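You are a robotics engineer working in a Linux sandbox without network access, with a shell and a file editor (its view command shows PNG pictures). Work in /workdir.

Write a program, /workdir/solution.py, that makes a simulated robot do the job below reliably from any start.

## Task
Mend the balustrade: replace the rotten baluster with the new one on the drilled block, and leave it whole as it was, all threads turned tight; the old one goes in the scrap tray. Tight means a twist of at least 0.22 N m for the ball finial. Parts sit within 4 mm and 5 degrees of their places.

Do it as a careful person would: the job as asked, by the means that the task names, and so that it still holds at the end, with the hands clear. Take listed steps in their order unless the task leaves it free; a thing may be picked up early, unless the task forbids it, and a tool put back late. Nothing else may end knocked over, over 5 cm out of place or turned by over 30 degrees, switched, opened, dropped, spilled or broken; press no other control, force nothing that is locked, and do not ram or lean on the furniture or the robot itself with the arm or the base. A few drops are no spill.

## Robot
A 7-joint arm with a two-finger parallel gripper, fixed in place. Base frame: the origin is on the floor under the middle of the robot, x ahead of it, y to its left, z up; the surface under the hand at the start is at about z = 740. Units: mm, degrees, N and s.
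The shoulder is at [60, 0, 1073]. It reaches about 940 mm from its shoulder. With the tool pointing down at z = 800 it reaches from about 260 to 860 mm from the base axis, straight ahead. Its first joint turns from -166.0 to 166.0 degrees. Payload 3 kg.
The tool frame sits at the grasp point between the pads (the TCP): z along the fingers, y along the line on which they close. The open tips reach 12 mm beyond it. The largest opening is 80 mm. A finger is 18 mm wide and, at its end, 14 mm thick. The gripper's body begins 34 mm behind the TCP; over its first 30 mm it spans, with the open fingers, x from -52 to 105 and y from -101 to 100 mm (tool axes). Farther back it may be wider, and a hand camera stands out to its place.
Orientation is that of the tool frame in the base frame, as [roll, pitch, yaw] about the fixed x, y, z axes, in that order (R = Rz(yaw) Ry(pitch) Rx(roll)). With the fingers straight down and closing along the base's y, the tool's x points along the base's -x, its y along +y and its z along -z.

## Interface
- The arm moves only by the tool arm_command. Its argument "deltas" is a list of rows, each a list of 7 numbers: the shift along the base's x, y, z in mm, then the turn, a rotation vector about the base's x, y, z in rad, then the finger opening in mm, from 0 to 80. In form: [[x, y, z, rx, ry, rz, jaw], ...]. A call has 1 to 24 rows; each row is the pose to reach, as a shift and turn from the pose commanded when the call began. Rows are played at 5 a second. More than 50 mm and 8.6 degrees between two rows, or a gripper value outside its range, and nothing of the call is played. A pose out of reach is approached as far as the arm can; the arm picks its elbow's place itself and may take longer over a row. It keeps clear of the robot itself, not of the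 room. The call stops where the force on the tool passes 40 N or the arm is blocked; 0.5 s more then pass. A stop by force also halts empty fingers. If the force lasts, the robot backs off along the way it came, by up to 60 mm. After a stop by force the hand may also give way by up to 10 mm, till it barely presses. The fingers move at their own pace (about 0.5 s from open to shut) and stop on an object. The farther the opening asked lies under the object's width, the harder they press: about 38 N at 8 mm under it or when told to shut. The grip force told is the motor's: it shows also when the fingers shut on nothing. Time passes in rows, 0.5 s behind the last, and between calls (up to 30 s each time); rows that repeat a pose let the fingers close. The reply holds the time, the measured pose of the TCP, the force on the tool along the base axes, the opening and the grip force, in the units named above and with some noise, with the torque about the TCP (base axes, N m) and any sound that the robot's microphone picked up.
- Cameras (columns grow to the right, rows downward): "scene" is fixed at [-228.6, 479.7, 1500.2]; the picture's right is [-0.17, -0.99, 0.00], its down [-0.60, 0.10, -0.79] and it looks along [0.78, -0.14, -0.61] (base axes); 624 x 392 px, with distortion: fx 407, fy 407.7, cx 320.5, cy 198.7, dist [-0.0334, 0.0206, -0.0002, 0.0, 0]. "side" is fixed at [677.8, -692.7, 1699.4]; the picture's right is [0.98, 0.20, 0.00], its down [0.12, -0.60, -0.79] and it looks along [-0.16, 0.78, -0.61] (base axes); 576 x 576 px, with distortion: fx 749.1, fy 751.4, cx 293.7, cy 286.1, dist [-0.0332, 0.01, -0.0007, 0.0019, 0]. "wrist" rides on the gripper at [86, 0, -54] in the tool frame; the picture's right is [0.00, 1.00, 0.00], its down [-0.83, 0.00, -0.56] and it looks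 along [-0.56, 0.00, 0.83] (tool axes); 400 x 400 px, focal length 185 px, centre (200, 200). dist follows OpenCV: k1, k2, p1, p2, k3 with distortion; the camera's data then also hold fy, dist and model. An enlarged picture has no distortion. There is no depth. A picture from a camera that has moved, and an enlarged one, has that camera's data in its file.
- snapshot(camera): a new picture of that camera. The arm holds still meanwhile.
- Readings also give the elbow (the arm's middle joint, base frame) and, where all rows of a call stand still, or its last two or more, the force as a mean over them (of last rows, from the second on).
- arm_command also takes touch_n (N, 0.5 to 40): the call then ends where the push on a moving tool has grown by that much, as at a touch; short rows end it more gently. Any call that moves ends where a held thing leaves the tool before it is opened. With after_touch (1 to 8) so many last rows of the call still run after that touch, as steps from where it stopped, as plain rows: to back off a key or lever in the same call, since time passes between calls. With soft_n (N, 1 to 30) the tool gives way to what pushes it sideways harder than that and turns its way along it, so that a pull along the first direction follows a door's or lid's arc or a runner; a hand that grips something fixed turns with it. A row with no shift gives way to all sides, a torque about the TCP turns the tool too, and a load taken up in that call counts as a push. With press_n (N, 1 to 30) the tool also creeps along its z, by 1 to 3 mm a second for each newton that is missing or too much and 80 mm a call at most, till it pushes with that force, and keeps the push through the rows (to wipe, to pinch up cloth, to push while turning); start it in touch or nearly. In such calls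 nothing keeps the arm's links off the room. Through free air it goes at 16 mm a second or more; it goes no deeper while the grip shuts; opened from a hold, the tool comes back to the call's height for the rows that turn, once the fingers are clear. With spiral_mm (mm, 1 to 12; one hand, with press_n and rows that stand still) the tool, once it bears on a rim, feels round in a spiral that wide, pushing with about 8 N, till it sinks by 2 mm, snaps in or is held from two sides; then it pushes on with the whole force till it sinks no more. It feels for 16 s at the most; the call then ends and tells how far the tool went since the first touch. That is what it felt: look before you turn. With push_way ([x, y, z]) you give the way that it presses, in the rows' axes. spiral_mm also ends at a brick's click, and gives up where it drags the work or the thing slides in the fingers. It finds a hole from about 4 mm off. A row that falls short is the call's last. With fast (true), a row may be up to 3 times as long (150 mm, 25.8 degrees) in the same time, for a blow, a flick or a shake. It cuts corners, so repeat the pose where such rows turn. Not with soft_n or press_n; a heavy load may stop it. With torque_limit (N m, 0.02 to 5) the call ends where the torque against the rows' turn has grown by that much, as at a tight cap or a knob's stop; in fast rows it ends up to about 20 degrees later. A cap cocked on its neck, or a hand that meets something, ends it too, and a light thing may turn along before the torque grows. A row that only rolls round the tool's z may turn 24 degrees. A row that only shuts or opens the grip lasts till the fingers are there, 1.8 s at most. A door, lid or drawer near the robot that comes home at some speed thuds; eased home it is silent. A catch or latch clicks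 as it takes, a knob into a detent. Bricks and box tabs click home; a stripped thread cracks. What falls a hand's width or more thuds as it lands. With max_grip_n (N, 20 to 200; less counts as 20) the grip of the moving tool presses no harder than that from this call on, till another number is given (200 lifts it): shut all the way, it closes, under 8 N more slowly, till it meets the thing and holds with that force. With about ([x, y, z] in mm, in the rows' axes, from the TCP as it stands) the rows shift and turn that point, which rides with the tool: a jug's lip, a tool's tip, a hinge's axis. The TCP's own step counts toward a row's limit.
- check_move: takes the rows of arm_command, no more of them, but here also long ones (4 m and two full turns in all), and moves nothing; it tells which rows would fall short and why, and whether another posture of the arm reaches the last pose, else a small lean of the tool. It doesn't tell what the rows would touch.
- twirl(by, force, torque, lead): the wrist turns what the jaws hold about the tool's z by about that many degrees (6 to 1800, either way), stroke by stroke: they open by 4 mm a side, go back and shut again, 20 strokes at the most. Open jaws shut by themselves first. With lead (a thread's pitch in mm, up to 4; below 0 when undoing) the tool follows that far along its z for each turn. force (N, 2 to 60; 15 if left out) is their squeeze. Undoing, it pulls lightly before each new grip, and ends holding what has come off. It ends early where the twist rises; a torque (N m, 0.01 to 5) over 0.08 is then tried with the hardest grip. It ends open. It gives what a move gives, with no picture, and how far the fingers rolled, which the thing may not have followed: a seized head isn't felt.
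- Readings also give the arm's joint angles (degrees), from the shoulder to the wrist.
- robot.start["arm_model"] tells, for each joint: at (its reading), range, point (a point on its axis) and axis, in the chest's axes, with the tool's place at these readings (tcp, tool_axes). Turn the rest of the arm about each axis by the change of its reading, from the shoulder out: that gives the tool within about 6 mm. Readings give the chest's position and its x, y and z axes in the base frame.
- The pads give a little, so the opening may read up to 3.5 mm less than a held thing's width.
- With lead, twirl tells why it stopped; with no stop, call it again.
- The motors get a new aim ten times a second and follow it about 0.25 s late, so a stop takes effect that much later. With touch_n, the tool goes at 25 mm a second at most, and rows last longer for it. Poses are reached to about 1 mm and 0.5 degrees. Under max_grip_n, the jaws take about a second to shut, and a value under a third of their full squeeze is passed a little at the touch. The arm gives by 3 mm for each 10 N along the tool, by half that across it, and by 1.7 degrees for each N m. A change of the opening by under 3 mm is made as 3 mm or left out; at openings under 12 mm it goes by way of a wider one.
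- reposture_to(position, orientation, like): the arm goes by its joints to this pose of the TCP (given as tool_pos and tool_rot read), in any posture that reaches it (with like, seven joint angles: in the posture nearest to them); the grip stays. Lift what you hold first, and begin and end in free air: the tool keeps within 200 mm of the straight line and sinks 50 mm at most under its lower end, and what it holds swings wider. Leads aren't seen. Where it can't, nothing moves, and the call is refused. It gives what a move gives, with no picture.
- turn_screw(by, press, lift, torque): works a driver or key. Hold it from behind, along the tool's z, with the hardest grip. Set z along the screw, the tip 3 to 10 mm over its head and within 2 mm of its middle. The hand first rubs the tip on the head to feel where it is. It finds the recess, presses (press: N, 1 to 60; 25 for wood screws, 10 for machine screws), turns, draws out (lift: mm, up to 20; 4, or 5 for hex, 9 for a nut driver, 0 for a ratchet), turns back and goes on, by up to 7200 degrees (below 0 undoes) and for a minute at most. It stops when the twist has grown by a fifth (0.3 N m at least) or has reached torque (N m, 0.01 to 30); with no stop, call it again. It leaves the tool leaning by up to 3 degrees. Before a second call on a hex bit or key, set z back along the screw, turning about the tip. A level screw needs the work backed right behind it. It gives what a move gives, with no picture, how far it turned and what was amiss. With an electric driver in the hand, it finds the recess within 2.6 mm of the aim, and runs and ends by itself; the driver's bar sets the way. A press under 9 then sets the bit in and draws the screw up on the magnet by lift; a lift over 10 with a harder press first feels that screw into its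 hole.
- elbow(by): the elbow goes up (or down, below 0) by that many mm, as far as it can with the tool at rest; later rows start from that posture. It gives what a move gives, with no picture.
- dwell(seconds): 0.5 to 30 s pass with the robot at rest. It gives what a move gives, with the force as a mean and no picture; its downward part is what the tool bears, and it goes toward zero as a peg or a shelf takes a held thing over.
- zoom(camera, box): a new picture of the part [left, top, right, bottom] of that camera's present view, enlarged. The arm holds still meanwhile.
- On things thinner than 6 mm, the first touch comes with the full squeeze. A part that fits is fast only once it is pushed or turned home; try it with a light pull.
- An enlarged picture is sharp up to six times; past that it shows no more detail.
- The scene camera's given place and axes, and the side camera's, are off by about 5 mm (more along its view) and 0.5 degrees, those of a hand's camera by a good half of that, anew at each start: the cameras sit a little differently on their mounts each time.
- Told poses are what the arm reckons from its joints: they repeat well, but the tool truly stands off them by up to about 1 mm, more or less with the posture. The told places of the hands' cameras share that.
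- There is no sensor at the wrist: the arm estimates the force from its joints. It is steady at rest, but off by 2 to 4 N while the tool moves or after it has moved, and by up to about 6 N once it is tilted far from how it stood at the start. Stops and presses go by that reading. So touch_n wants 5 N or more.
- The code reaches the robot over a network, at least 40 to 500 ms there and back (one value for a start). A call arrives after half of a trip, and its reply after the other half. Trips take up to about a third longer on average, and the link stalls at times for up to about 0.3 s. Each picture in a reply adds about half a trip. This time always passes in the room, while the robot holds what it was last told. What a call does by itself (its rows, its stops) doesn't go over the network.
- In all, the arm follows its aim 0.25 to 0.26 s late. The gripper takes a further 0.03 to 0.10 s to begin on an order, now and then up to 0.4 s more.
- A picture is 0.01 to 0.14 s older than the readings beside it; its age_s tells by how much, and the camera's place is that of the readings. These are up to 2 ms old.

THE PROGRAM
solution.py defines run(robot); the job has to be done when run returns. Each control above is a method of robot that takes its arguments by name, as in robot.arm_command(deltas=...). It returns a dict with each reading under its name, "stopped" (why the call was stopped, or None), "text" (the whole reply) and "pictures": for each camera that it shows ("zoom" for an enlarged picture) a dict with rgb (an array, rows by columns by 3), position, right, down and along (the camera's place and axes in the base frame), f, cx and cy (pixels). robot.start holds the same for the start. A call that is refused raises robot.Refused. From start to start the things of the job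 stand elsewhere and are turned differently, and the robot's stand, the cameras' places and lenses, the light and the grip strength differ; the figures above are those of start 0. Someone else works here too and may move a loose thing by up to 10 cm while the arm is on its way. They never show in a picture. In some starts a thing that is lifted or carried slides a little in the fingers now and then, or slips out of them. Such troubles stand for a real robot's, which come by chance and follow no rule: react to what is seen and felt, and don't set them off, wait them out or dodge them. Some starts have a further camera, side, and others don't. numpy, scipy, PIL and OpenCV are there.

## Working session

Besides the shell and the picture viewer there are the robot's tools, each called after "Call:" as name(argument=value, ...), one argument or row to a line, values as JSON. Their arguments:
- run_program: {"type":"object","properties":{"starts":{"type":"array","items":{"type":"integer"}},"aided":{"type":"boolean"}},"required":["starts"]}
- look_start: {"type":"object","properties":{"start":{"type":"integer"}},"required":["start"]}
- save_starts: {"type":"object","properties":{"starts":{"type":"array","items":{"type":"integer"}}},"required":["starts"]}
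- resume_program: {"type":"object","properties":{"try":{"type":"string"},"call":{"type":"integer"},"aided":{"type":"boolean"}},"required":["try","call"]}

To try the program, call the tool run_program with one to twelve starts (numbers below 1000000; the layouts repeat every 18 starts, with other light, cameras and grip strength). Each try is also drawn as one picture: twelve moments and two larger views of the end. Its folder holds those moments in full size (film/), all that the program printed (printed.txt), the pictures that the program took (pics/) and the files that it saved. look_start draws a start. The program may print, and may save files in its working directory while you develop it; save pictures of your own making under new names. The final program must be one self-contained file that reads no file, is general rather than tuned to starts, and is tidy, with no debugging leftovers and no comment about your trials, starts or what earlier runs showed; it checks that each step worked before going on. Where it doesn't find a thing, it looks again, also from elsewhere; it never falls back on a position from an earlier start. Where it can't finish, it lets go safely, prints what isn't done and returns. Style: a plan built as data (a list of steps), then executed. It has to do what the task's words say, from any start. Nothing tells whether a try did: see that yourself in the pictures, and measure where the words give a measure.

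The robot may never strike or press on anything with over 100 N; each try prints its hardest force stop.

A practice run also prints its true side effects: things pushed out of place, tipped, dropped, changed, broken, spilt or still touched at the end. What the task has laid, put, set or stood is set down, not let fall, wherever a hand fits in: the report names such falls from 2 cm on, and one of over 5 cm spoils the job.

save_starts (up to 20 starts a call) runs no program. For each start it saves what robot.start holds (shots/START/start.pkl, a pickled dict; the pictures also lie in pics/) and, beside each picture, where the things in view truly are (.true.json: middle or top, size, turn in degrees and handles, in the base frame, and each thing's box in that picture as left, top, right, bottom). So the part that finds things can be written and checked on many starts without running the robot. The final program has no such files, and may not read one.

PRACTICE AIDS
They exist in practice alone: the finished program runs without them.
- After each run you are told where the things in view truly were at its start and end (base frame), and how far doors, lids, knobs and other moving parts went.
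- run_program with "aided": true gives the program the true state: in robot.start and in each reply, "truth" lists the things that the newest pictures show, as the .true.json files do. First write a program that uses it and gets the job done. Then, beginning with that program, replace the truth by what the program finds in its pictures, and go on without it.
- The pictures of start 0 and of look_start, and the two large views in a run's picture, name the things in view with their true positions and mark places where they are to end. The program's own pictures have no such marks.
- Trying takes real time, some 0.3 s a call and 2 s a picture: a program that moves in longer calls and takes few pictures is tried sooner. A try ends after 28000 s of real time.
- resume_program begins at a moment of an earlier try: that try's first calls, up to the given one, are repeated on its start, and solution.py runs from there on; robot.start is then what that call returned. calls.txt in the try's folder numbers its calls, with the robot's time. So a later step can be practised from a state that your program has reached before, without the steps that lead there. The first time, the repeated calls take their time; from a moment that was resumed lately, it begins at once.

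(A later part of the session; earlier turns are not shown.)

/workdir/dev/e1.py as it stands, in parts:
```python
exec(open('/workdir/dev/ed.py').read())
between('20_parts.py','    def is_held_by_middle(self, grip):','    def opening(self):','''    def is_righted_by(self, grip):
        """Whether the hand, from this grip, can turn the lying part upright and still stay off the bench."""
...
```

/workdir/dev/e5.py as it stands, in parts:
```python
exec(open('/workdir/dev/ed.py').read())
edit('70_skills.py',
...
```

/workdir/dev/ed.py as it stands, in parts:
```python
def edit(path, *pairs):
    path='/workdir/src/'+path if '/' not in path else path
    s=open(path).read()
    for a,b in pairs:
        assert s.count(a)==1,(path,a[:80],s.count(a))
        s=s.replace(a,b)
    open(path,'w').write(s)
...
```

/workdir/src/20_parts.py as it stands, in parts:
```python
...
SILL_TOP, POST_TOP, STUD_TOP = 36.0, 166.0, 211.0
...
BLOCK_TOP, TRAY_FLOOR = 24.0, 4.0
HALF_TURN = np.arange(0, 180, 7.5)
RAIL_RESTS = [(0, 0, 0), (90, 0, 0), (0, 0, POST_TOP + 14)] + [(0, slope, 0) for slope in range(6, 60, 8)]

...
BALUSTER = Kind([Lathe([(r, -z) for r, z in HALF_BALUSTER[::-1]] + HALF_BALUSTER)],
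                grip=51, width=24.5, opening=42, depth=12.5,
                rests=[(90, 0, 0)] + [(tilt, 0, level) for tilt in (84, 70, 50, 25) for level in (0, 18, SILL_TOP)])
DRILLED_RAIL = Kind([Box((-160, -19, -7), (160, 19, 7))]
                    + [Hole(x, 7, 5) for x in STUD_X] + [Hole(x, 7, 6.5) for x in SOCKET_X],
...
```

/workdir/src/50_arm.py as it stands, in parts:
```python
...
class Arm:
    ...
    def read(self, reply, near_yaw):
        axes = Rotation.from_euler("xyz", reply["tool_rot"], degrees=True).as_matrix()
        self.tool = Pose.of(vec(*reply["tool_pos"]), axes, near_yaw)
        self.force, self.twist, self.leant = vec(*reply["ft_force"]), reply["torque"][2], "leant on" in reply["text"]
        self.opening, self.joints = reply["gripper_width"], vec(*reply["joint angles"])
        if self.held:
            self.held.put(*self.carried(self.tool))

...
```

Call:
run_program(
  starts=[403,404,405,406,407,408,409,410,411,412,413,415],
)

```text
start 403: the program ran to its end; ended at 1536 s after 660 calls; force stops 0; side effects: none; picture: runs/078_start403/film.png
truly, at the start (base frame, mm): balustrade sill middle [600.0, 488.0, 846.0], turned -70.0 degrees; baluster middle [573.0, 565.0, 841.0], turned -70.0 degrees; baluster middle [358.0, 276.0, 829.0], turned -29.0 degrees; baluster middle [609.0, 463.0, 841.0], turned -70.0 degrees; baluster middle [627.0, 412.0, 841.0], turned -70.0 degrees; drilled rail middle [600.0, 488.0, 913.0], turned -70.0 degrees; handrail middle [600.0, 488.0, 931.0], turned -70.0 degrees; ball finial middle [555.0, 615.0, 965.0], turned -70.0 degrees; ball finial middle [645.0, 361.0, 965.0], turned -70.0 degrees; rotten baluster middle [591.0, 514.0, 841.0], turned -70.0 degrees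; scrap tray top [41.0, 677.0, 744.0], turned -45.0 degrees; drilled block middle [358.0, 276.0, 752.0], turned -29.0 degrees
truly, at the end (base frame, mm): balustrade sill middle [599.0, 488.0, 846.0], turned -70.0 degrees; baluster middle [571.0, 564.0, 841.0], turned -70.0 degrees; baluster middle [589.0, 514.0, 841.0], turned 47.0 degrees; baluster middle [608.0, 463.0, 841.0], turned -70.0 degrees; baluster middle [626.0, 412.0, 841.0], turned -70.0 degrees; drilled rail middle [598.0, 488.0, 913.0], turned -70.0 degrees; handrail middle [599.0, 488.0, 931.0], turned -70.0 degrees; ball finial middle [553.0, 615.0, 965.0], turned -124.0 degrees; ball finial middle [644.0, 361.0, 965.0], turned -94.0 degrees; rotten baluster middle [36.0, 672.0, 757.0], turned 135.0 degrees; scrap tray top [41.0, 678.0, 744.0], turned -45.0 degrees; drilled block middle [358.0, 276.0, 752.0], turned -29.0 degrees
unscrew the first finial: dropped first finial at [627. 356. 999.]
unscrew the second finial: dropped second finial at [407. 586. 954.]
put the new baluster in: dropped new baluster at [438. 360. 953.]
The second finial is tight; it held 0.39 N m.
The first finial is tight; it held 0.39 N m.
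The balustrade is mended.

start 404: the program ran to its end; ended at 1159 s after 430 calls; force stops 0; side effects: none; picture: runs/078_start404/film.png
truly, at the start (base frame, mm): balustrade sill middle [715.0, 324.0, 846.0], turned -88.0 degrees; baluster middle [713.0, 405.0, 841.0], turned -88.0 degrees; baluster middle [533.0, 134.0, 829.0], turned -11.0 degrees; baluster middle [716.0, 297.0, 841.0], turned -88.0 degrees; baluster middle [718.0, 243.0, 841.0], turned -88.0 degrees; drilled rail middle [715.0, 324.0, 913.0], turned -88.0 degrees; handrail middle [715.0, 324.0, 931.0], turned -88.0 degrees; ball finial middle [711.0, 459.0, 965.0], turned -88.0 degrees; ball finial middle [720.0, 189.0, 965.0], turned -88.0 degrees; rotten baluster middle [715.0, 351.0, 841.0], turned -88.0 degrees; scrap tray top [253.0, 536.0, 744.0], turned -45.0 degrees
truly, at the end (base frame, mm): balustrade sill middle [714.0, 325.0, 846.0], turned -88.0 degrees; baluster middle [712.0, 406.0, 841.0], turned -88.0 degrees; baluster middle [564.0, 142.0, 842.0], turned -11.0 degrees; baluster middle [715.0, 298.0, 841.0], turned -88.0 degrees; baluster middle [717.0, 244.0, 841.0], turned -88.0 degrees; drilled rail middle [438.0, 291.0, 747.0], turned 167.0 degrees; handrail middle [761.0, 10.0, 751.0], turned -109.0 degrees; ball finial middle [383.0, 406.0, 756.0], turned -68.0 degrees; ball finial middle [650.0, 193.0, 763.0], turned 33.0 degrees; rotten baluster middle [248.0, 532.0, 757.0], turned 135.0 degrees; scrap tray top [254.0, 536.0, 744.0], turned -45.0 degrees
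unscrew the first finial: dropped first finial at [ 651.  193. 1124.]
unscrew the second finial: dropped second finial at [ 657.  458. 1002.]
put the new baluster in: dropped new baluster at [565. 141. 976.]
put the new baluster in: the new baluster is not to be found
put the new baluster in: the new baluster is not to be found
put the new baluster in: the new baluster is not to be found
Not done: put the new baluster in; put the drilled rail back; put the handrail back; screw the second finial tight; screw the first finial tight; set the balustrade straight; check the balustrade; stand clear

start 405: the program ran to its end; ended at 576 s after 221 calls; force stops 0; side effects: grille finial on the floor; picture: runs/078_start405/film.png
truly, at the start (base frame, mm): balustrade sill middle [671.0, 356.0, 846.0], turned -54.0 degrees; baluster middle [624.0, 422.0, 841.0], turned -54.0 degrees; baluster middle [409.0, 327.0, 829.0], turned -57.0 degrees; baluster middle [687.0, 335.0, 841.0], turned -54.0 degrees; baluster middle [719.0, 291.0, 841.0], turned -54.0 degrees; drilled rail middle [671.0, 356.0, 913.0], turned -54.0 degrees; handrail middle [671.0, 356.0, 931.0], turned -54.0 degrees; ball finial middle [592.0, 465.0, 965.0], turned -54.0 degrees; ball finial middle [751.0, 248.0, 965.0], turned -54.0 degrees; rotten baluster middle [655.0, 378.0, 841.0], turned -54.0 degrees; scrap tray top [183.0, 748.0, 744.0], turned -45.0 degrees
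truly, at the end (base frame, mm): balustrade sill middle [672.0, 358.0, 846.0], turned -54.0 degrees; baluster middle [624.0, 423.0, 841.0], turned -54.0 degrees; baluster middle [409.0, 327.0, 829.0], turned -57.0 degrees; baluster middle [688.0, 336.0, 841.0], turned -54.0 degrees; baluster middle [720.0, 293.0, 841.0], turned -54.0 degrees; drilled rail middle [672.0, 358.0, 913.0], turned -54.0 degrees; handrail middle [672.0, 358.0, 931.0], turned -54.0 degrees; ball finial middle [592.0, 466.0, 965.0], turned -52.0 degrees; ball finial middle [21.0, -349.0, 16.0], turned -138.0 degrees; rotten baluster middle [656.0, 380.0, 841.0], turned -54.0 degrees; scrap tray top [183.0, 748.0, 744.0], turned -45.0 degrees
unscrew the first finial: dropped first finial at [ 709.  216. 1004.]
unscrew the first finial: the first finial is not to be found
unscrew the first finial: the first finial is not to be found
unscrew the first finial: the first finial is not to be found
Not done: unscrew the first finial; unscrew the second finial; lift the handrail off; lift the drilled rail off; find the rotten baluster; lay the rotten baluster in the tray; put the new baluster in; put the drilled rail back; put the handrail back; screw the second finial tight; screw the first finial tight; set the balustrade straight; check the balustrade; stand clear

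start 406: the program ran to its end; ended at 1343 s after 636 calls; force stops 0; side effects: none; picture: runs/078_start406/film.png
truly, at the start (base frame, mm): balustrade sill middle [803.0, 238.0, 846.0], turned -71.0 degrees; baluster middle [777.0, 315.0, 841.0], turned -71.0 degrees; baluster middle [595.0, 37.0, 829.0], turned -79.0 degrees; baluster middle [812.0, 212.0, 841.0], turned -71.0 degrees; baluster middle [829.0, 161.0, 841.0], turned -71.0 degrees; drilled rail middle [803.0, 238.0, 913.0], turned -71.0 degrees; handrail middle [803.0, 238.0, 931.0], turned -71.0 degrees; ball finial middle [760.0, 366.0, 965.0], turned -71.0 degrees; ball finial middle [846.0, 110.0, 965.0], turned -71.0 degrees; rotten baluster middle [795.0, 263.0, 841.0], turned -71.0 degrees; scrap tray top [431.0, 332.0, 744.0], turned -176.0 degrees
truly, at the end (base frame, mm): balustrade sill middle [802.0, 238.0, 846.0], turned -72.0 degrees; baluster middle [777.0, 315.0, 841.0], turned -72.0 degrees; baluster middle [794.0, 263.0, 841.0], turned -55.0 degrees; baluster middle [811.0, 212.0, 841.0], turned -72.0 degrees; baluster middle [828.0, 161.0, 841.0], turned -72.0 degrees; drilled rail middle [803.0, 238.0, 913.0], turned -72.0 degrees; handrail middle [803.0, 237.0, 931.0], turned -72.0 degrees; ball finial middle [760.0, 366.0, 965.0], turned -147.0 degrees; ball finial middle [845.0, 110.0, 965.0], turned -168.0 degrees; rotten baluster middle [430.0, 332.0, 757.0], turned 5.0 degrees; scrap tray top [431.0, 333.0, 744.0], turned -176.0 degrees
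put the new baluster in: dropped new baluster at [593.  36. 953.]
The second finial is tight; it held 0.53 N m.
The first finial is tight; it held 0.48 N m.
The balustrade is mended.

start 407: the program ran to its end; ended at 1779 s after 836 calls; force stops 0; side effects: none; picture: runs/078_start407/film.png
truly, at the start (base frame, mm): balustrade sill middle [670.0, -227.0, 846.0], turned -46.0 degrees; baluster middle [614.0, -169.0, 841.0], turned -46.0 degrees; baluster middle [585.0, -516.0, 829.0], turned -61.0 degrees; baluster middle [689.0, -247.0, 841.0], turned -46.0 degrees; baluster middle [726.0, -286.0, 841.0], turned -46.0 degrees; drilled rail middle [670.0, -227.0, 913.0], turned -46.0 degrees; handrail middle [670.0, -227.0, 931.0], turned -46.0 degrees; ball finial middle [577.0, -130.0, 965.0], turned -46.0 degrees; ball finial middle [763.0, -325.0, 965.0], turned -46.0 degrees; rotten baluster middle [651.0, -208.0, 841.0], turned -46.0 degrees; scrap tray top [608.0, 100.0, 744.0], turned -90.0 degrees
truly, at the end (base frame, mm): balustrade sill middle [669.0, -227.0, 846.0], turned -46.0 degrees; baluster middle [613.0, -168.0, 841.0], turned -46.0 degrees; baluster middle [650.0, -207.0, 841.0], turned -152.0 degrees; baluster middle [688.0, -246.0, 841.0], turned -46.0 degrees; baluster middle [725.0, -285.0, 841.0], turned -46.0 degrees; drilled rail middle [669.0, -227.0, 913.0], turned -46.0 degrees; handrail middle [670.0, -227.0, 931.0], turned -46.0 degrees; ball finial middle [575.0, -129.0, 965.0], turned 66.0 degrees; ball finial middle [762.0, -324.0, 965.0], turned -106.0 degrees; rotten baluster middle [606.0, 102.0, 757.0], turned 89.0 degrees; scrap tray top [608.0, 100.0, 744.0], turned -90.0 degrees
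unscrew the first finial: dropped first finial at [ 718. -321. 1004.]
lay the rotten baluster in the tray: dropped rotten baluster at [ 586. -270.  932.]
lay the rotten baluster in the tray: the rotten baluster is not to be found
put the new baluster in: dropped new baluster at [ 651. -209.  910.]
The second finial is tight; it held 0.57 N m.
screw the first finial tight: the first finial does not stand
The first finial is tight; it held 0.47 N m.
The balustrade is mended.

start 408: the program ran to its end; ended at 2017 s after 994 calls; force stops 1, the hardest at 40 N; side effects: none; picture: runs/078_start408/film.png
truly, at the start (base frame, mm): balustrade sill middle [516.0, 411.0, 846.0], turned -75.0 degrees; baluster middle [495.0, 490.0, 841.0], turned -75.0 degrees; baluster middle [721.0, 227.0, 829.0], turned -67.0 degrees; baluster middle [523.0, 385.0, 841.0], turned -75.0 degrees; baluster middle [537.0, 333.0, 841.0], turned -75.0 degrees; drilled rail middle [516.0, 411.0, 913.0], turned -75.0 degrees; handrail middle [516.0, 411.0, 931.0], turned -75.0 degrees; ball finial middle [481.0, 542.0, 965.0], turned -75.0 degrees; ball finial middle [551.0, 281.0, 965.0], turned -75.0 degrees; rotten baluster middle [509.0, 437.0, 841.0], turned -75.0 degrees; scrap tray top [289.0, 571.0, 744.0], turned -45.0 degrees; scrap tray middle [289.0, 571.0, 755.0], turned -45.0 degrees
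truly, at the end (base frame, mm): balustrade sill middle [515.0, 413.0, 846.0], turned -75.0 degrees; baluster middle [494.0, 491.0, 841.0], turned -72.0 degrees; baluster middle [508.0, 439.0, 841.0], turned 105.0 degrees; baluster middle [522.0, 387.0, 841.0], turned -70.0 degrees; baluster middle [536.0, 335.0, 841.0], turned -74.0 degrees; drilled rail middle [515.0, 413.0, 913.0], turned -75.0 degrees; handrail middle [516.0, 413.0, 931.0], turned -75.0 degrees; ball finial middle [817.0, 60.0, 763.0], turned 94.0 degrees; ball finial middle [638.0, 305.0, 763.0], turned 48.0 degrees; rotten baluster middle [285.0, 570.0, 757.0], turned 135.0 degrees; scrap tray top [289.0, 571.0, 744.0], turned -45.0 degrees
unscrew the first finial: dropped first finial at [ 637.  305. 1011.]
unscrew the second finial: dropped second finial at [728. 217. 978.]
put the new baluster in: dropped new baluster at [ 506.  440. 1003.]
screw the second finial tight: the second finial slipped out
screw the second finial tight: the second finial is not to be found
screw the second finial tight: the fingers did not get round the second finial
screw the second finial tight: the fingers did not get round the second finial
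Not done: screw the second finial tight; screw the first finial tight; set the balustrade straight; check the balustrade; stand clear

start 409: the program ran to its end; ended at 1568 s after 767 calls; force stops 0; side effects: none; picture: runs/078_start409/film.png
truly, at the start (base frame, mm): balustrade sill middle [814.0, 150.0, 846.0], turned -118.0 degrees; baluster middle [852.0, 221.0, 841.0], turned -118.0 degrees; baluster middle [596.0, 176.0, 829.0], turned -55.0 degrees; baluster middle [801.0, 126.0, 841.0], turned -118.0 degrees; baluster middle [775.0, 78.0, 841.0], turned -118.0 degrees; drilled rail middle [814.0, 150.0, 913.0], turned -118.0 degrees; handrail middle [814.0, 150.0, 931.0], turned -118.0 degrees; ball finial middle [877.0, 269.0, 965.0], turned -118.0 degrees; ball finial middle [750.0, 31.0, 965.0], turned -118.0 degrees; rotten baluster middle [826.0, 173.0, 841.0], turned -118.0 degrees; scrap tray top [450.0, 303.0, 744.0], turned 127.0 degrees
truly, at the end (base frame, mm): balustrade sill middle [814.0, 150.0, 846.0], turned -118.0 degrees; baluster middle [852.0, 221.0, 841.0], turned -118.0 degrees; baluster middle [827.0, 174.0, 841.0], turned -99.0 degrees; baluster middle [802.0, 126.0, 841.0], turned -118.0 degrees; baluster middle [776.0, 79.0, 841.0], turned -118.0 degrees; drilled rail middle [813.0, 150.0, 913.0], turned -118.0 degrees; handrail middle [813.0, 149.0, 931.0], turned -118.0 degrees; ball finial middle [878.0, 269.0, 965.0], turned 78.0 degrees; ball finial middle [751.0, 31.0, 965.0], turned -139.0 degrees; rotten baluster middle [453.0, 303.0, 757.0], turned -52.0 degrees; scrap tray top [450.0, 303.0, 744.0], turned 127.0 degrees
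put the new baluster in: dropped new baluster at [595. 176. 906.]
The second finial is tight; it held 0.42 N m.
The first finial is tight; it held 0.73 N m.
The balustrade is mended.

start 410: the program ran to its end; ended at 1122 s after 353 calls; force stops 0; side effects: none; picture: runs/078_start410/film.png
truly, at the start (base frame, mm): balustrade sill middle [536.0, 243.0, 846.0], turned 4.0 degrees; baluster middle [456.0, 237.0, 841.0], turned 4.0 degrees; baluster middle [675.0, -28.0, 829.0], turned -70.0 degrees; baluster middle [563.0, 245.0, 841.0], turned 4.0 degrees; baluster middle [617.0, 249.0, 841.0], turned 4.0 degrees; drilled rail middle [536.0, 243.0, 913.0], turned 4.0 degrees; handrail middle [536.0, 243.0, 931.0], turned 4.0 degrees; ball finial middle [402.0, 233.0, 965.0], turned 4.0 degrees; ball finial middle [671.0, 253.0, 965.0], turned 4.0 degrees; rotten baluster middle [509.0, 241.0, 841.0], turned 4.0 degrees; scrap tray top [324.0, 465.0, 744.0], turned -45.0 degrees; scrap tray middle [324.0, 465.0, 755.0], turned -45.0 degrees
truly, at the end (base frame, mm): balustrade sill middle [536.0, 243.0, 846.0], turned 4.0 degrees; baluster middle [455.0, 237.0, 841.0], turned 4.0 degrees; baluster middle [675.0, -28.0, 829.0], turned -70.0 degrees; baluster middle [562.0, 245.0, 841.0], turned 4.0 degrees; baluster middle [616.0, 249.0, 841.0], turned 4.0 degrees; drilled rail middle [241.0, 591.0, 747.0], turned 43.0 degrees; handrail middle [801.0, 89.0, 751.0], turned -83.0 degrees; ball finial middle [480.0, 450.0, 763.0], turned -20.0 degrees; ball finial middle [700.0, 89.0, 763.0], turned 43.0 degrees; rotten baluster middle [507.0, 259.0, 854.0], turned 4.0 degrees; scrap tray top [324.0, 465.0, 744.0], turned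 -45.0 degrees
lay the rotten baluster in the tray: dropped rotten baluster at [507. 258. 919.]
lay the rotten baluster in the tray: the rotten baluster is not to be found
lay the rotten baluster in the tray: the rotten baluster is not to be found
lay the rotten baluster in the tray: the rotten baluster is not to be found
Not done: lay the rotten baluster in the tray; put the new baluster in; put the drilled rail back; put the handrail back; screw the second finial tight; screw the first finial tight; set the balustrade straight; check the balustrade; stand clear

start 411: the program ran to its end; ended at 991 s after 358 calls; force stops 0; side effects: none; picture: runs/078_start411/film.png
truly, at the start (base frame, mm): balustrade sill middle [220.0, -452.0, 846.0], turned -85.0 degrees; baluster middle [213.0, -371.0, 841.0], turned -85.0 degrees; baluster middle [109.0, -619.0, 829.0], turned -143.0 degrees; baluster middle [223.0, -478.0, 841.0], turned -85.0 degrees; baluster middle [227.0, -532.0, 841.0], turned -85.0 degrees; drilled rail middle [220.0, -452.0, 913.0], turned -85.0 degrees; handrail middle [220.0, -452.0, 931.0], turned -85.0 degrees; ball finial middle [209.0, -317.0, 965.0], turned -85.0 degrees; ball finial middle [232.0, -586.0, 965.0], turned -85.0 degrees; rotten baluster middle [218.0, -425.0, 841.0], turned -85.0 degrees; scrap tray top [395.0, -253.0, 744.0], turned -135.0 degrees
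truly, at the end (base frame, mm): balustrade sill middle [221.0, -451.0, 846.0], turned -85.0 degrees; baluster middle [214.0, -370.0, 841.0], turned -85.0 degrees; baluster middle [95.0, -626.0, 829.0], turned -143.0 degrees; baluster middle [224.0, -478.0, 841.0], turned -85.0 degrees; baluster middle [228.0, -532.0, 841.0], turned -85.0 degrees; drilled rail middle [-121.0, -630.0, 747.0], turned -126.0 degrees; handrail middle [520.0, -170.0, 751.0], turned -50.0 degrees; ball finial middle [40.0, -730.0, 763.0], turned -56.0 degrees; ball finial middle [58.0, -537.0, 756.0], turned 113.0 degrees; rotten baluster middle [309.0, -416.0, 818.0], turned -85.0 degrees; scrap tray top [395.0, -253.0, 744.0], turned -135.0 degrees; scrap tray middle [395.0, -253.0, 755.0], turned -135.0 degrees
unscrew the first finial: dropped first finial at [ 131. -607.  978.]
lay the rotten baluster in the tray: dropped rotten baluster at [ 308. -416.  933.]
lay the rotten baluster in the tray: the rotten baluster is not to be found
lay the rotten baluster in the tray: the rotten baluster is not to be found
lay the rotten baluster in the tray: the rotten baluster is not to be found
Not done: lay the rotten baluster in the tray; put the new baluster in; put the drilled rail back; put the handrail back; screw the second finial tight; screw the first finial tight; set the balustrade straight; check the balustrade; stand clear

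start 412: the program ran to its end; ended at 976 s after 347 calls; force stops 0; side effects: none; picture: runs/078_start412/film.png
truly, at the start (base frame, mm): balustrade sill middle [587.0, 379.0, 846.0], turned -105.0 degrees; baluster middle [608.0, 458.0, 841.0], turned -105.0 degrees; baluster middle [751.0, 48.0, 829.0], turned -62.0 degrees; baluster middle [580.0, 353.0, 841.0], turned -105.0 degrees; baluster middle [566.0, 301.0, 841.0], turned -105.0 degrees; drilled rail middle [587.0, 379.0, 913.0], turned -105.0 degrees; handrail middle [587.0, 379.0, 931.0], turned -105.0 degrees; ball finial middle [622.0, 510.0, 965.0], turned -105.0 degrees; ball finial middle [552.0, 249.0, 965.0], turned -105.0 degrees; rotten baluster middle [594.0, 405.0, 841.0], turned -105.0 degrees; scrap tray top [395.0, 536.0, 744.0], turned -45.0 degrees
truly, at the end (base frame, mm): balustrade sill middle [586.0, 380.0, 846.0], turned -105.0 degrees; baluster middle [607.0, 458.0, 841.0], turned -105.0 degrees; baluster middle [733.0, 112.0, 818.0], turned -55.0 degrees; baluster middle [579.0, 354.0, 841.0], turned -105.0 degrees; baluster middle [564.0, 302.0, 841.0], turned -105.0 degrees; drilled rail middle [760.0, 210.0, 747.0], turned -153.0 degrees; handrail middle [299.0, 631.0, 751.0], turned 49.0 degrees; ball finial middle [380.0, 349.0, 763.0], turned 161.0 degrees; ball finial middle [440.0, 410.0, 763.0], turned 175.0 degrees; rotten baluster middle [393.0, 536.0, 757.0], turned -43.0 degrees; scrap tray top [396.0, 537.0, 744.0], turned -45.0 degrees
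put the new baluster in: dropped new baluster at [734. 111. 954.]
put the new baluster in: the new baluster is not to be found
put the new baluster in: the new baluster is not to be found
put the new baluster in: the new baluster is not to be found
Not done: put the new baluster in; put the drilled rail back; put the handrail back; screw the second finial tight; screw the first finial tight; set the balustrade straight; check the balustrade; stand clear

start 413: the program ran to its end; ended at 1413 s after 626 calls; force stops 0; side effects: none; picture: runs/078_start413/film.png
truly, at the start (base frame, mm): balustrade sill middle [491.0, 189.0, 846.0], turned -47.0 degrees; baluster middle [435.0, 248.0, 841.0], turned -47.0 degrees; baluster middle [746.0, 67.0, 829.0], turned -26.0 degrees; baluster middle [509.0, 169.0, 841.0], turned -47.0 degrees; baluster middle [546.0, 129.0, 841.0], turned -47.0 degrees; drilled rail middle [491.0, 189.0, 913.0], turned -47.0 degrees; handrail middle [491.0, 189.0, 931.0], turned -47.0 degrees; ball finial middle [398.0, 287.0, 965.0], turned -47.0 degrees; ball finial middle [583.0, 90.0, 965.0], turned -47.0 degrees; rotten baluster middle [472.0, 208.0, 841.0], turned -47.0 degrees; scrap tray top [288.0, 430.0, 744.0], turned -45.0 degrees
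truly, at the end (base frame, mm): balustrade sill middle [489.0, 189.0, 846.0], turned -47.0 degrees; baluster middle [435.0, 248.0, 841.0], turned -48.0 degrees; baluster middle [471.0, 209.0, 841.0], turned -171.0 degrees; baluster middle [508.0, 169.0, 841.0], turned -48.0 degrees; baluster middle [544.0, 130.0, 841.0], turned -48.0 degrees; drilled rail middle [489.0, 189.0, 913.0], turned -47.0 degrees; handrail middle [489.0, 189.0, 931.0], turned -47.0 degrees; ball finial middle [398.0, 288.0, 965.0], turned -63.0 degrees; ball finial middle [581.0, 90.0, 965.0], turned 161.0 degrees; rotten baluster middle [280.0, 428.0, 757.0], turned -42.0 degrees; scrap tray top [289.0, 430.0, 744.0], turned -45.0 degrees
put the new baluster in: dropped new baluster at [727.  80. 953.]
The second finial is tight; it held 0.60 N m.
The first finial is tight; it held 0.54 N m.
The balustrade is mended.

start 415: the program ran to its end; ended at 1291 s after 445 calls; force stops 0; side effects: grille rotten was dropped, not set down; picture: runs/078_start415/film.png
truly, at the start (base frame, mm): balustrade sill middle [782.0, 310.0, 846.0], turned -61.0 degrees; baluster middle [743.0, 381.0, 841.0], turned -61.0 degrees; baluster middle [522.0, 147.0, 829.0], turned -54.0 degrees; baluster middle [796.0, 287.0, 841.0], turned -61.0 degrees; baluster middle [822.0, 239.0, 841.0], turned -61.0 degrees; drilled rail middle [782.0, 310.0, 913.0], turned -61.0 degrees; handrail middle [782.0, 310.0, 931.0], turned -61.0 degrees; ball finial middle [716.0, 428.0, 965.0], turned -61.0 degrees; ball finial middle [848.0, 192.0, 965.0], turned -61.0 degrees; rotten baluster middle [769.0, 334.0, 841.0], turned -61.0 degrees; scrap tray top [452.0, 442.0, 744.0],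 turned -26.0 degrees
truly, at the end (base frame, mm): balustrade sill middle [782.0, 312.0, 846.0], turned -61.0 degrees; baluster middle [742.0, 382.0, 841.0], turned -60.0 degrees; baluster middle [522.0, 147.0, 829.0], turned -54.0 degrees; baluster middle [795.0, 288.0, 841.0], turned -60.0 degrees; baluster middle [821.0, 241.0, 841.0], turned -60.0 degrees; drilled rail middle [220.0, 430.0, 747.0], turned 119.0 degrees; handrail middle [720.0, 49.0, 751.0], turned -86.0 degrees; ball finial middle [321.0, 551.0, 763.0], turned 122.0 degrees; ball finial middle [555.0, -7.0, 756.0], turned -40.0 degrees; rotten baluster middle [689.0, 290.0, 818.0], turned -60.0 degrees; scrap tray top [452.0, 442.0, 744.0], turned -26.0 degrees
unscrew the first finial: dropped first finial at [ 800.  167. 1002.]
lay the rotten baluster in the tray: dropped rotten baluster at [690. 291. 953.]
lay the rotten baluster in the tray: the rotten baluster is not to be found
lay the rotten baluster in the tray: the rotten baluster is not to be found
lay the rotten baluster in the tray: the rotten baluster is not to be found
Not done: lay the rotten baluster in the tray; put the new baluster in; put the drilled rail back; put the handrail back; screw the second finial tight; screw the first finial tight; set the balustrade straight; check the balustrade; stand clear
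```

```bash
cd /workdir && cat > dev/e6.py <<'E'
exec(open('/workdir/dev/ed.py').read())
edit('20_parts.py',
('''                grip=51, width=24.5, opening=42, depth=12.5,
                rests=[(90, 0, 0)] + [(tilt, 0, level) for tilt in (84, 70, 50, 25) for level in (0, 18, SILL_TOP)])
''','''                grip=51, width=24.5, opening=42, depth=12.5, rests=BALUSTER_RESTS)
'''),
('''RAIL_RESTS = ''','''BALUSTER_RESTS = ([(90, 0, 0)] + [(0, 0, level) for level in (0, 14, BLOCK_TOP, SILL_TOP)]
                  + [(tilt, 0, level) for tilt in (84, 70, 50, 25) for level in (0, 18, SILL_TOP)])
RAIL_RESTS = '''))
E
python3 dev/e6.py; W=150 sh dev/lg.sh 078_start408 11 | grep -v 'look_from_above\|hop<reach\|let_go\|move<rel' | head -70
```

```text
707.0 #362 == 11 screw the second finial tight
707.0 #363 choose reach_for 39 [141.7 -22. 0. ]
713.9 #364 hop<travel<reach_for 24 [841.8 42.5 883.4] F [1.4 1.2 -0.2] w 63.9 J 0 47 5 79 -30 40 -116 sw -7
715.3 #365 hop<travel<reach_for 4 [841.4 42.3 823.6] F [1.2 1.5 -0.4] w 63.9 J 1 53 4 77 -31 35 -114 sw -7
715.3 #366 fit157 confirm<locate v83 second finial 1 0.92 [862.4 25.3 759.1] yaw 51.8 tilt 85.7 d [-0.3 -0.7 1.9] 
719.2 #368 reach_for<take<stand_up 9 {'touch_n': 8} [860.4 26.5 765.4] F [1.7 0.7 0.5] w 63.9 J 0 64 4 67 -31 35 -116 sw -8
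719.2 #369 fit158 confirm<reach_for v84 second finial 1 0.97 [862.8 25.1 758.7] yaw 51.7 tilt 85.7 d [0.5 -0.2 -0.5] 
720.2 #370 move<reach_for<take 1 [860.4 26.6 765.7] F [1.8 0.7 0.4] w 63.9 J 0 64 4 67 -31 35 -116 sw -8
723.5 #371 take<stand_up<fetch 12 {'max_grip_n': 200} [860.3 26.6 765.1] F [0.6 0.7 -0.8] w 32.0 J 0 64 4 67 -31 35 -116 sw -8
725.1 #372 pull<lift<_l 5 {'touch_n': 9} [860.7 26.7 778.5] F [1.6 2.2 -2.3] w 32.0 J 0 62 4 68 -31 35 -116 sw -8
725.1 #373 choose parking 175 [98.5 -21.7 0. ]
735.2 #374 hop<travel<set_down 6 [798.8 113.1 820.2] F [1.9 2.4 -1.3] w 32.0 J 14 55 -2 70 -23 57 -71 sw 0
735.2 #375 fit159 check_hold<set_down v85 second finial 1 0.94 [799. 111. 813.6] yaw 8.3 tilt 86.3 d [-0.2 0.7 -0.2] 
736.8 #376 move<set_down<stand_up 1 [799.6 111.6 815.6] F [1.3 2.9 0.4] w 32.0 J 14 56 -2 70 -23 57 -71 sw 0
740.0 #377 set_down<stand_up<fetch 10 {'touch_n': 6} [799.6 112.2 765.5] F [0.6 1.1 4.2] w 32.0 J 14 62 -3 67 -23 54 -70 sw 0
749.9 #383 fit160 confirm<find_anew v87 sill 7 0.83 [515.1 414.3 741.5] yaw 104.7 tilt 0.0 d [0.8 0.8 -0.7] 
762.7 #390 choose reach_for 67 [98.2 24. 0. ]
769.1 #391 hop<travel<reach_for 13 [803.9 81. 824.2] F [0.7 -2. 0. ] w 64.1 J -7 57 13 69 14 58 -106 sw -9
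769.1 #392 fit178 confirm<locate v91 second finial 1 0.93 [800.6 108.3 758.1] yaw 8.2 tilt 86.0 d [0.4 -1.8 0.2] 
773.1 #394 reach_for<take<stand_up 9 {'touch_n': 8} [800.6 105.1 764.3] F [0. -0.4 1.1] w 64.1 J -5 63 14 67 13 53 -105 sw -10
773.1 #395 fit179 confirm<reach_for v92 second finial 1 0.86 [800.2 108.8 758.2] yaw 8.3 tilt 86.0 d [-0.3 0.5 0.1] 
774.1 #396 move<reach_for<take 1 [799.5 105.8 764. ] F [0.5 -1.3 0.1] w 64.1 J -5 63 14 67 13 53 -105 sw -10
777.3 #397 take<stand_up<fetch 12 {'max_grip_n': 200} [799.6 105.7 764.2] F [0.5 -1.1 0.2] w 32.0 J -5 63 14 67 13 53 -105 sw -10
778.9 #398 pull<lift<_l 5 {'touch_n': 9} [799.8 105.8 778.4] F [0.3 -1.1 -1. ] w 32.0 J -4 61 12 68 16 54 -106 sw -8
778.9 #399 check nd (1 is at the shoulder); short by 6.0 mm and 42.0 degrees; another posture of the arm reaches the last pose)
778.9 #400 check nd (1 is at the shoulder); short by 7.0 mm and 41.0 degrees; another posture of the arm reaches the last pose)
778.9 #401 check nd (1 is at the shoulder); short by 8.0 mm and 42.0 degrees; another posture of the arm reaches the last pose)
778.9 #402 choose parking 149 [-80.5 -56. -0. ]
787.0 #403 hop<travel<set_down 24 [798.3 107.3 864.4] F [0.2 -1.2 -1.2] w 22.1 stopped in row 5: the held thing left the tool; the commanded pose is n
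787.0 #403 !! screw the second finial tight: the second finial slipped out
787.8 #404 recover<g<attempt 1 [798.2 107.5 865. ] F [0.2 -1.4 -1. ] w 40.1 J -5 51 12 73 15 58 -101 sw -7
789.1 #405 move<recover<g 4 [800.8 89.3 906.4] F [-0.3 0. -1.4] w 40.1 J -6 48 12 72 15 62 -101 sw -7
796.3 #409 fit180 confirm<find_anew v94 sill 7 0.80 [515.4 414.6 741.1] yaw 104.7 tilt 0.0 d [0.2 0.3 -0.4] 
821.1 #420 fit199 confirm<find_anew v99 sill 7 0.80 [515. 414.6 741. ] yaw 104.7 tilt 0.0 d [-0.4 0. -0.1] 
833.5 #426 == 11 screw the second finial tight
833.5 #427 check nd (1 is at the shoulder); short by 5.0 mm and 70.0 degrees; another posture of the arm reaches the last pose)
833.5 #428 check nd (1 is at the shoulder); short by 3.0 mm and 72.0 degrees; another posture of the arm reaches the last pose)
833.5 #429 choose reach_for 70 [-45.4 0. 0. ]
842.9 #430 hop<travel<reach_for 23 [816.2 59.9 844.9] F [0.5 0.1 0.3] w 52.2 J 14 54 -15 69 14 57 43 sw 14
842.9 #431 fit217 confirm<locate v103 second finial 1 0.49 [815.7 63.4 779. ] yaw 0.0 tilt 0.4 d [-0.6 2.6 -0.4] 
852.1 #438 fit218 confirm<find_anew v107 sill 7 0.79 [515.5 415. 740.6] yaw 104.7 tilt 0.0 d [0.5 0.3 -0.4] 
876.5 #449 fit236 confirm<find_anew v112 sill 7 0.74 [515.1 414.7 740.9] yaw 104.6 tilt 0.0 d [-0.4 -0.2 0.3] 
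922.8 #472 fit254 confirm<find_anew v123 sill 7 0.77 [514.5 413.2 741.6] yaw 105.0 tilt 0.0 d [-0.6 -1.5 0.7] 
960.3 #480 hop<locate<reach_for 23 [816.8 59.4 844.9] F [0.4 1.2 -0.8] w 52.2 J 9 54 -8 68 8 57 46 sw 7
964.1 #482 reach_for<take<fetch 9 {'touch_n': 8} [816.8 61.4 777.9] F [0.7 0.5 0.3] w 52.2 J 9 61 -7 66 8 52 46 sw 7
964.1 #483 fit270 confirm<reach_for v127 second finial 1 0.43 [818. 61.7 776.2] yaw -0.0 tilt 0.4 d [1.8 0.1 -1.4] 
965.6 #484 move<reach_for<take 4 [816.5 61. 819.5] F [1. 0.1 -1.8] w 52.2 J 9 56 -7 68 8 55 46 sw 7
965.6 #485 choose reach_for 70 [-65.3 0. 0. ]
968.1 #486 hop<travel<reach_for 3 [817.2 61.1 843. ] F [1.5 0.7 -1.5] w 52.2 J 13 55 -13 68 13 57 63 sw 12
968.1 #487 fit271 confirm<locate v128 second finial 1 0.46 [817.2 61.6 777.5] yaw -0.0 tilt 0.3 d [1. 0. -0.1] 
977.4 #494 fit272 confirm<find_anew v132 sill 7 0.81 [515.5 414. 741.3] yaw 104.8 tilt 0.0 d [1. 0.9 -0.3] 
998.1 #501 hop<locate<reach_for 24 [819.3 56.6 859.5] F [0.9 0.4 0.7] w 52.2 J 10 54 -10 67 9 59 49 sw 9
999.3 #502 hop<locate<reach_for 2 [817.1 60.6 842.6] F [1. 0.4 1.5] w 52.2 J 12 55 -12 68 12 57 64 sw 11
1003.1 #504 reach_for<take<fetch 9 {'touch_n': 8} [816.8 61.1 778.4] F [-0.3 0.4 1.6] w 52.2 J 13 61 -13 66 14 53 63 sw 13
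1003.1 #505 fit290 confirm<reach_for v136 second finial 1 0.41 [817.1 61.6 776.9] yaw -0.0 tilt 0.3 d [0.8 0.3 -1.3] 
1004.6 #506 move<reach_for<take 4 [816.9 60.6 820.2] F [1.2 0.3 -2.2] w 52.2 J 13 57 -13 68 14 55 63 sw 13
1004.6 #507 choose reach_for 70 [-65.4 0. 0. ]
1007.1 #508 hop<travel<reach_for 2 [816.7 60.7 842.8] F [0.4 1. -1.3] w 52.2 J 13 55 -14 69 14 57 63 sw 13
1007.1 #509 fit291 confirm<locate v137 second finial 1 0.43 [818.3 61.7 777. ] yaw 0.0 tilt 0.3 d [2. 0.4 -1.2] 
1016.3 #516 fit292 confirm<find_anew v141 sill 7 0.78 [516. 414.7 741.1] yaw 104.6 tilt 0.0 d [0.5 0.7 -0.2] 
1041.3 #527 fit310 confirm<find_anew v146 sill 7 0.75 [515.4 414.5 741.5] yaw 104.6 tilt 0.0 d [-0.6 -0.2 0.3] 
1089.0 #550 fit327 confirm<find_anew v157 sill 7 0.77 [514.5 413.2 742. ] yaw 104.9 tilt 0.0 d [-0.9 -1.3 0.5] 
1119.6 #557 !! screw the second finial tight: the second finial is not to be found
1119.6 #557 == 11 screw the second finial tight
1119.6 #558 check nd (1 is at the shoulder); short by 5.0 mm and 70.0 degrees; another posture of the arm reaches the last pose)
1119.6 #559 check nd (1 is at the shoulder); short by 3.0 mm and 72.0 degrees; another posture of the arm reaches the last pose)
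1119.6 #560 choose reach_for 70 [-45.4 0. 0. ]
1129.5 #561 hop<travel<reach_for 23 [817.4 61. 843.7] F [1.2 0. 0.9] w 52.2 J 7 54 -5 68 4 57 47 sw 4
1129.5 #562 fit343 confirm<locate v161 second finial 1 0.50 [816.5 61.9 778.5] yaw -0.0 tilt 0.3 d [0.3 0.4 0.3] 
1138.7 #569 fit344 confirm<find_anew v165 sill 7 0.78 [515.3 414.1 741.7] yaw 104.7 tilt 0.0 d [0.8 0.9 -0.3] 
```

View /workdir/runs/078_start408/film.png

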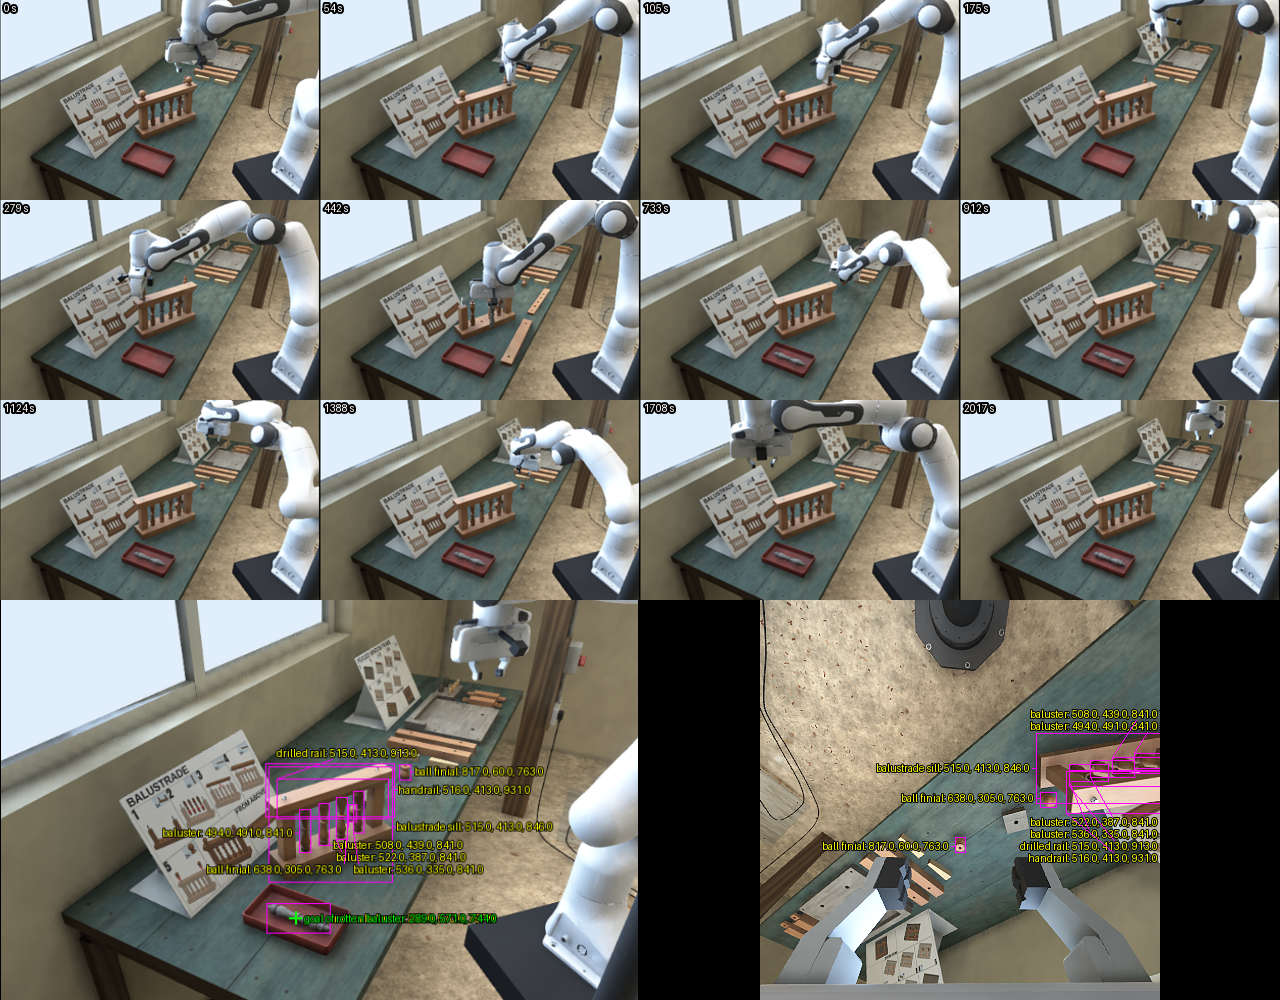

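```bash
cd /workdir && python3 dev/vf.py 078_start408 360 3 217 270 v102; grep -n FORCE runs/078_start408/log.txt | cut -c1-60; grep -A1 FORCE runs/078_start408/log.txt | cut -c1-170 | tail -1;  grep -B8 FORCE runs/078_start408/log.txt | cut -c1-150 | head -8
```

```text
447:682.9 #349    FORCE stopped in row 4: the force on the t
682.9 #349    take<put_rail_back<f 7 {'max_grip_n': 200} [339.2 311.1 756.6] F [1.4 0.9 0.3] Tz 0.2 w 50.6 stopped in row 4: the force on the tool passed its limit at 40 
668.0 #341    choose reach_for 38 [-42.1  -0.    0. ]
673.9 #342    hop<travel<reach_for 24  [302.1 344.5 999.5] F [0.  0.7 1.4] Tz 0.15 w 63.5   J 40 -16 14 147 5 48 93 sw 4
675.6 #343    hop<travel<reach_for 6  [301.7 344.1 906.6] F [-0.3  0.7 -0.3] Tz 0.2 w 63.5   J 39 -4 16 152 2 32 95 sw 1
675.6 #344 fit151 confirm<locate v77 handrail 1 0.96 [339.1 310.1 751.8] yaw -42.1 tilt 0.0 d [-0.2 -0.6 -0.7] 
677.6 #345    hop<reach_for<take 6  [339.1 310.3 797.9] F [0.6 1.8 0.3] Tz 0.04 w 63.5   J 36 14 9 151 -10 14 97 sw -3
680.4 #346    reach_for<take<put_rail_back 9 {'touch_n': 8} [338.9 310.8 755.6] F [1.1 0.2 0.8] Tz 0.18 w 63.5   J 40 22 4 149 -14 8 100 sw -3
680.4 #347 fit152 confirm<reach_for v78 handrail 1 0.80 [339.4 310.3 752.5] yaw -42.1 tilt 0.0 d [0.2 0.2 0.7] 
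681.4 #348    move<reach_for<take 1  [339.2 311.1 756.8] F [ 1.4 -1.2 -0.9] Tz 0.04 w 63.5   J 40 22 4 149 -14 8 100 sw -3
```

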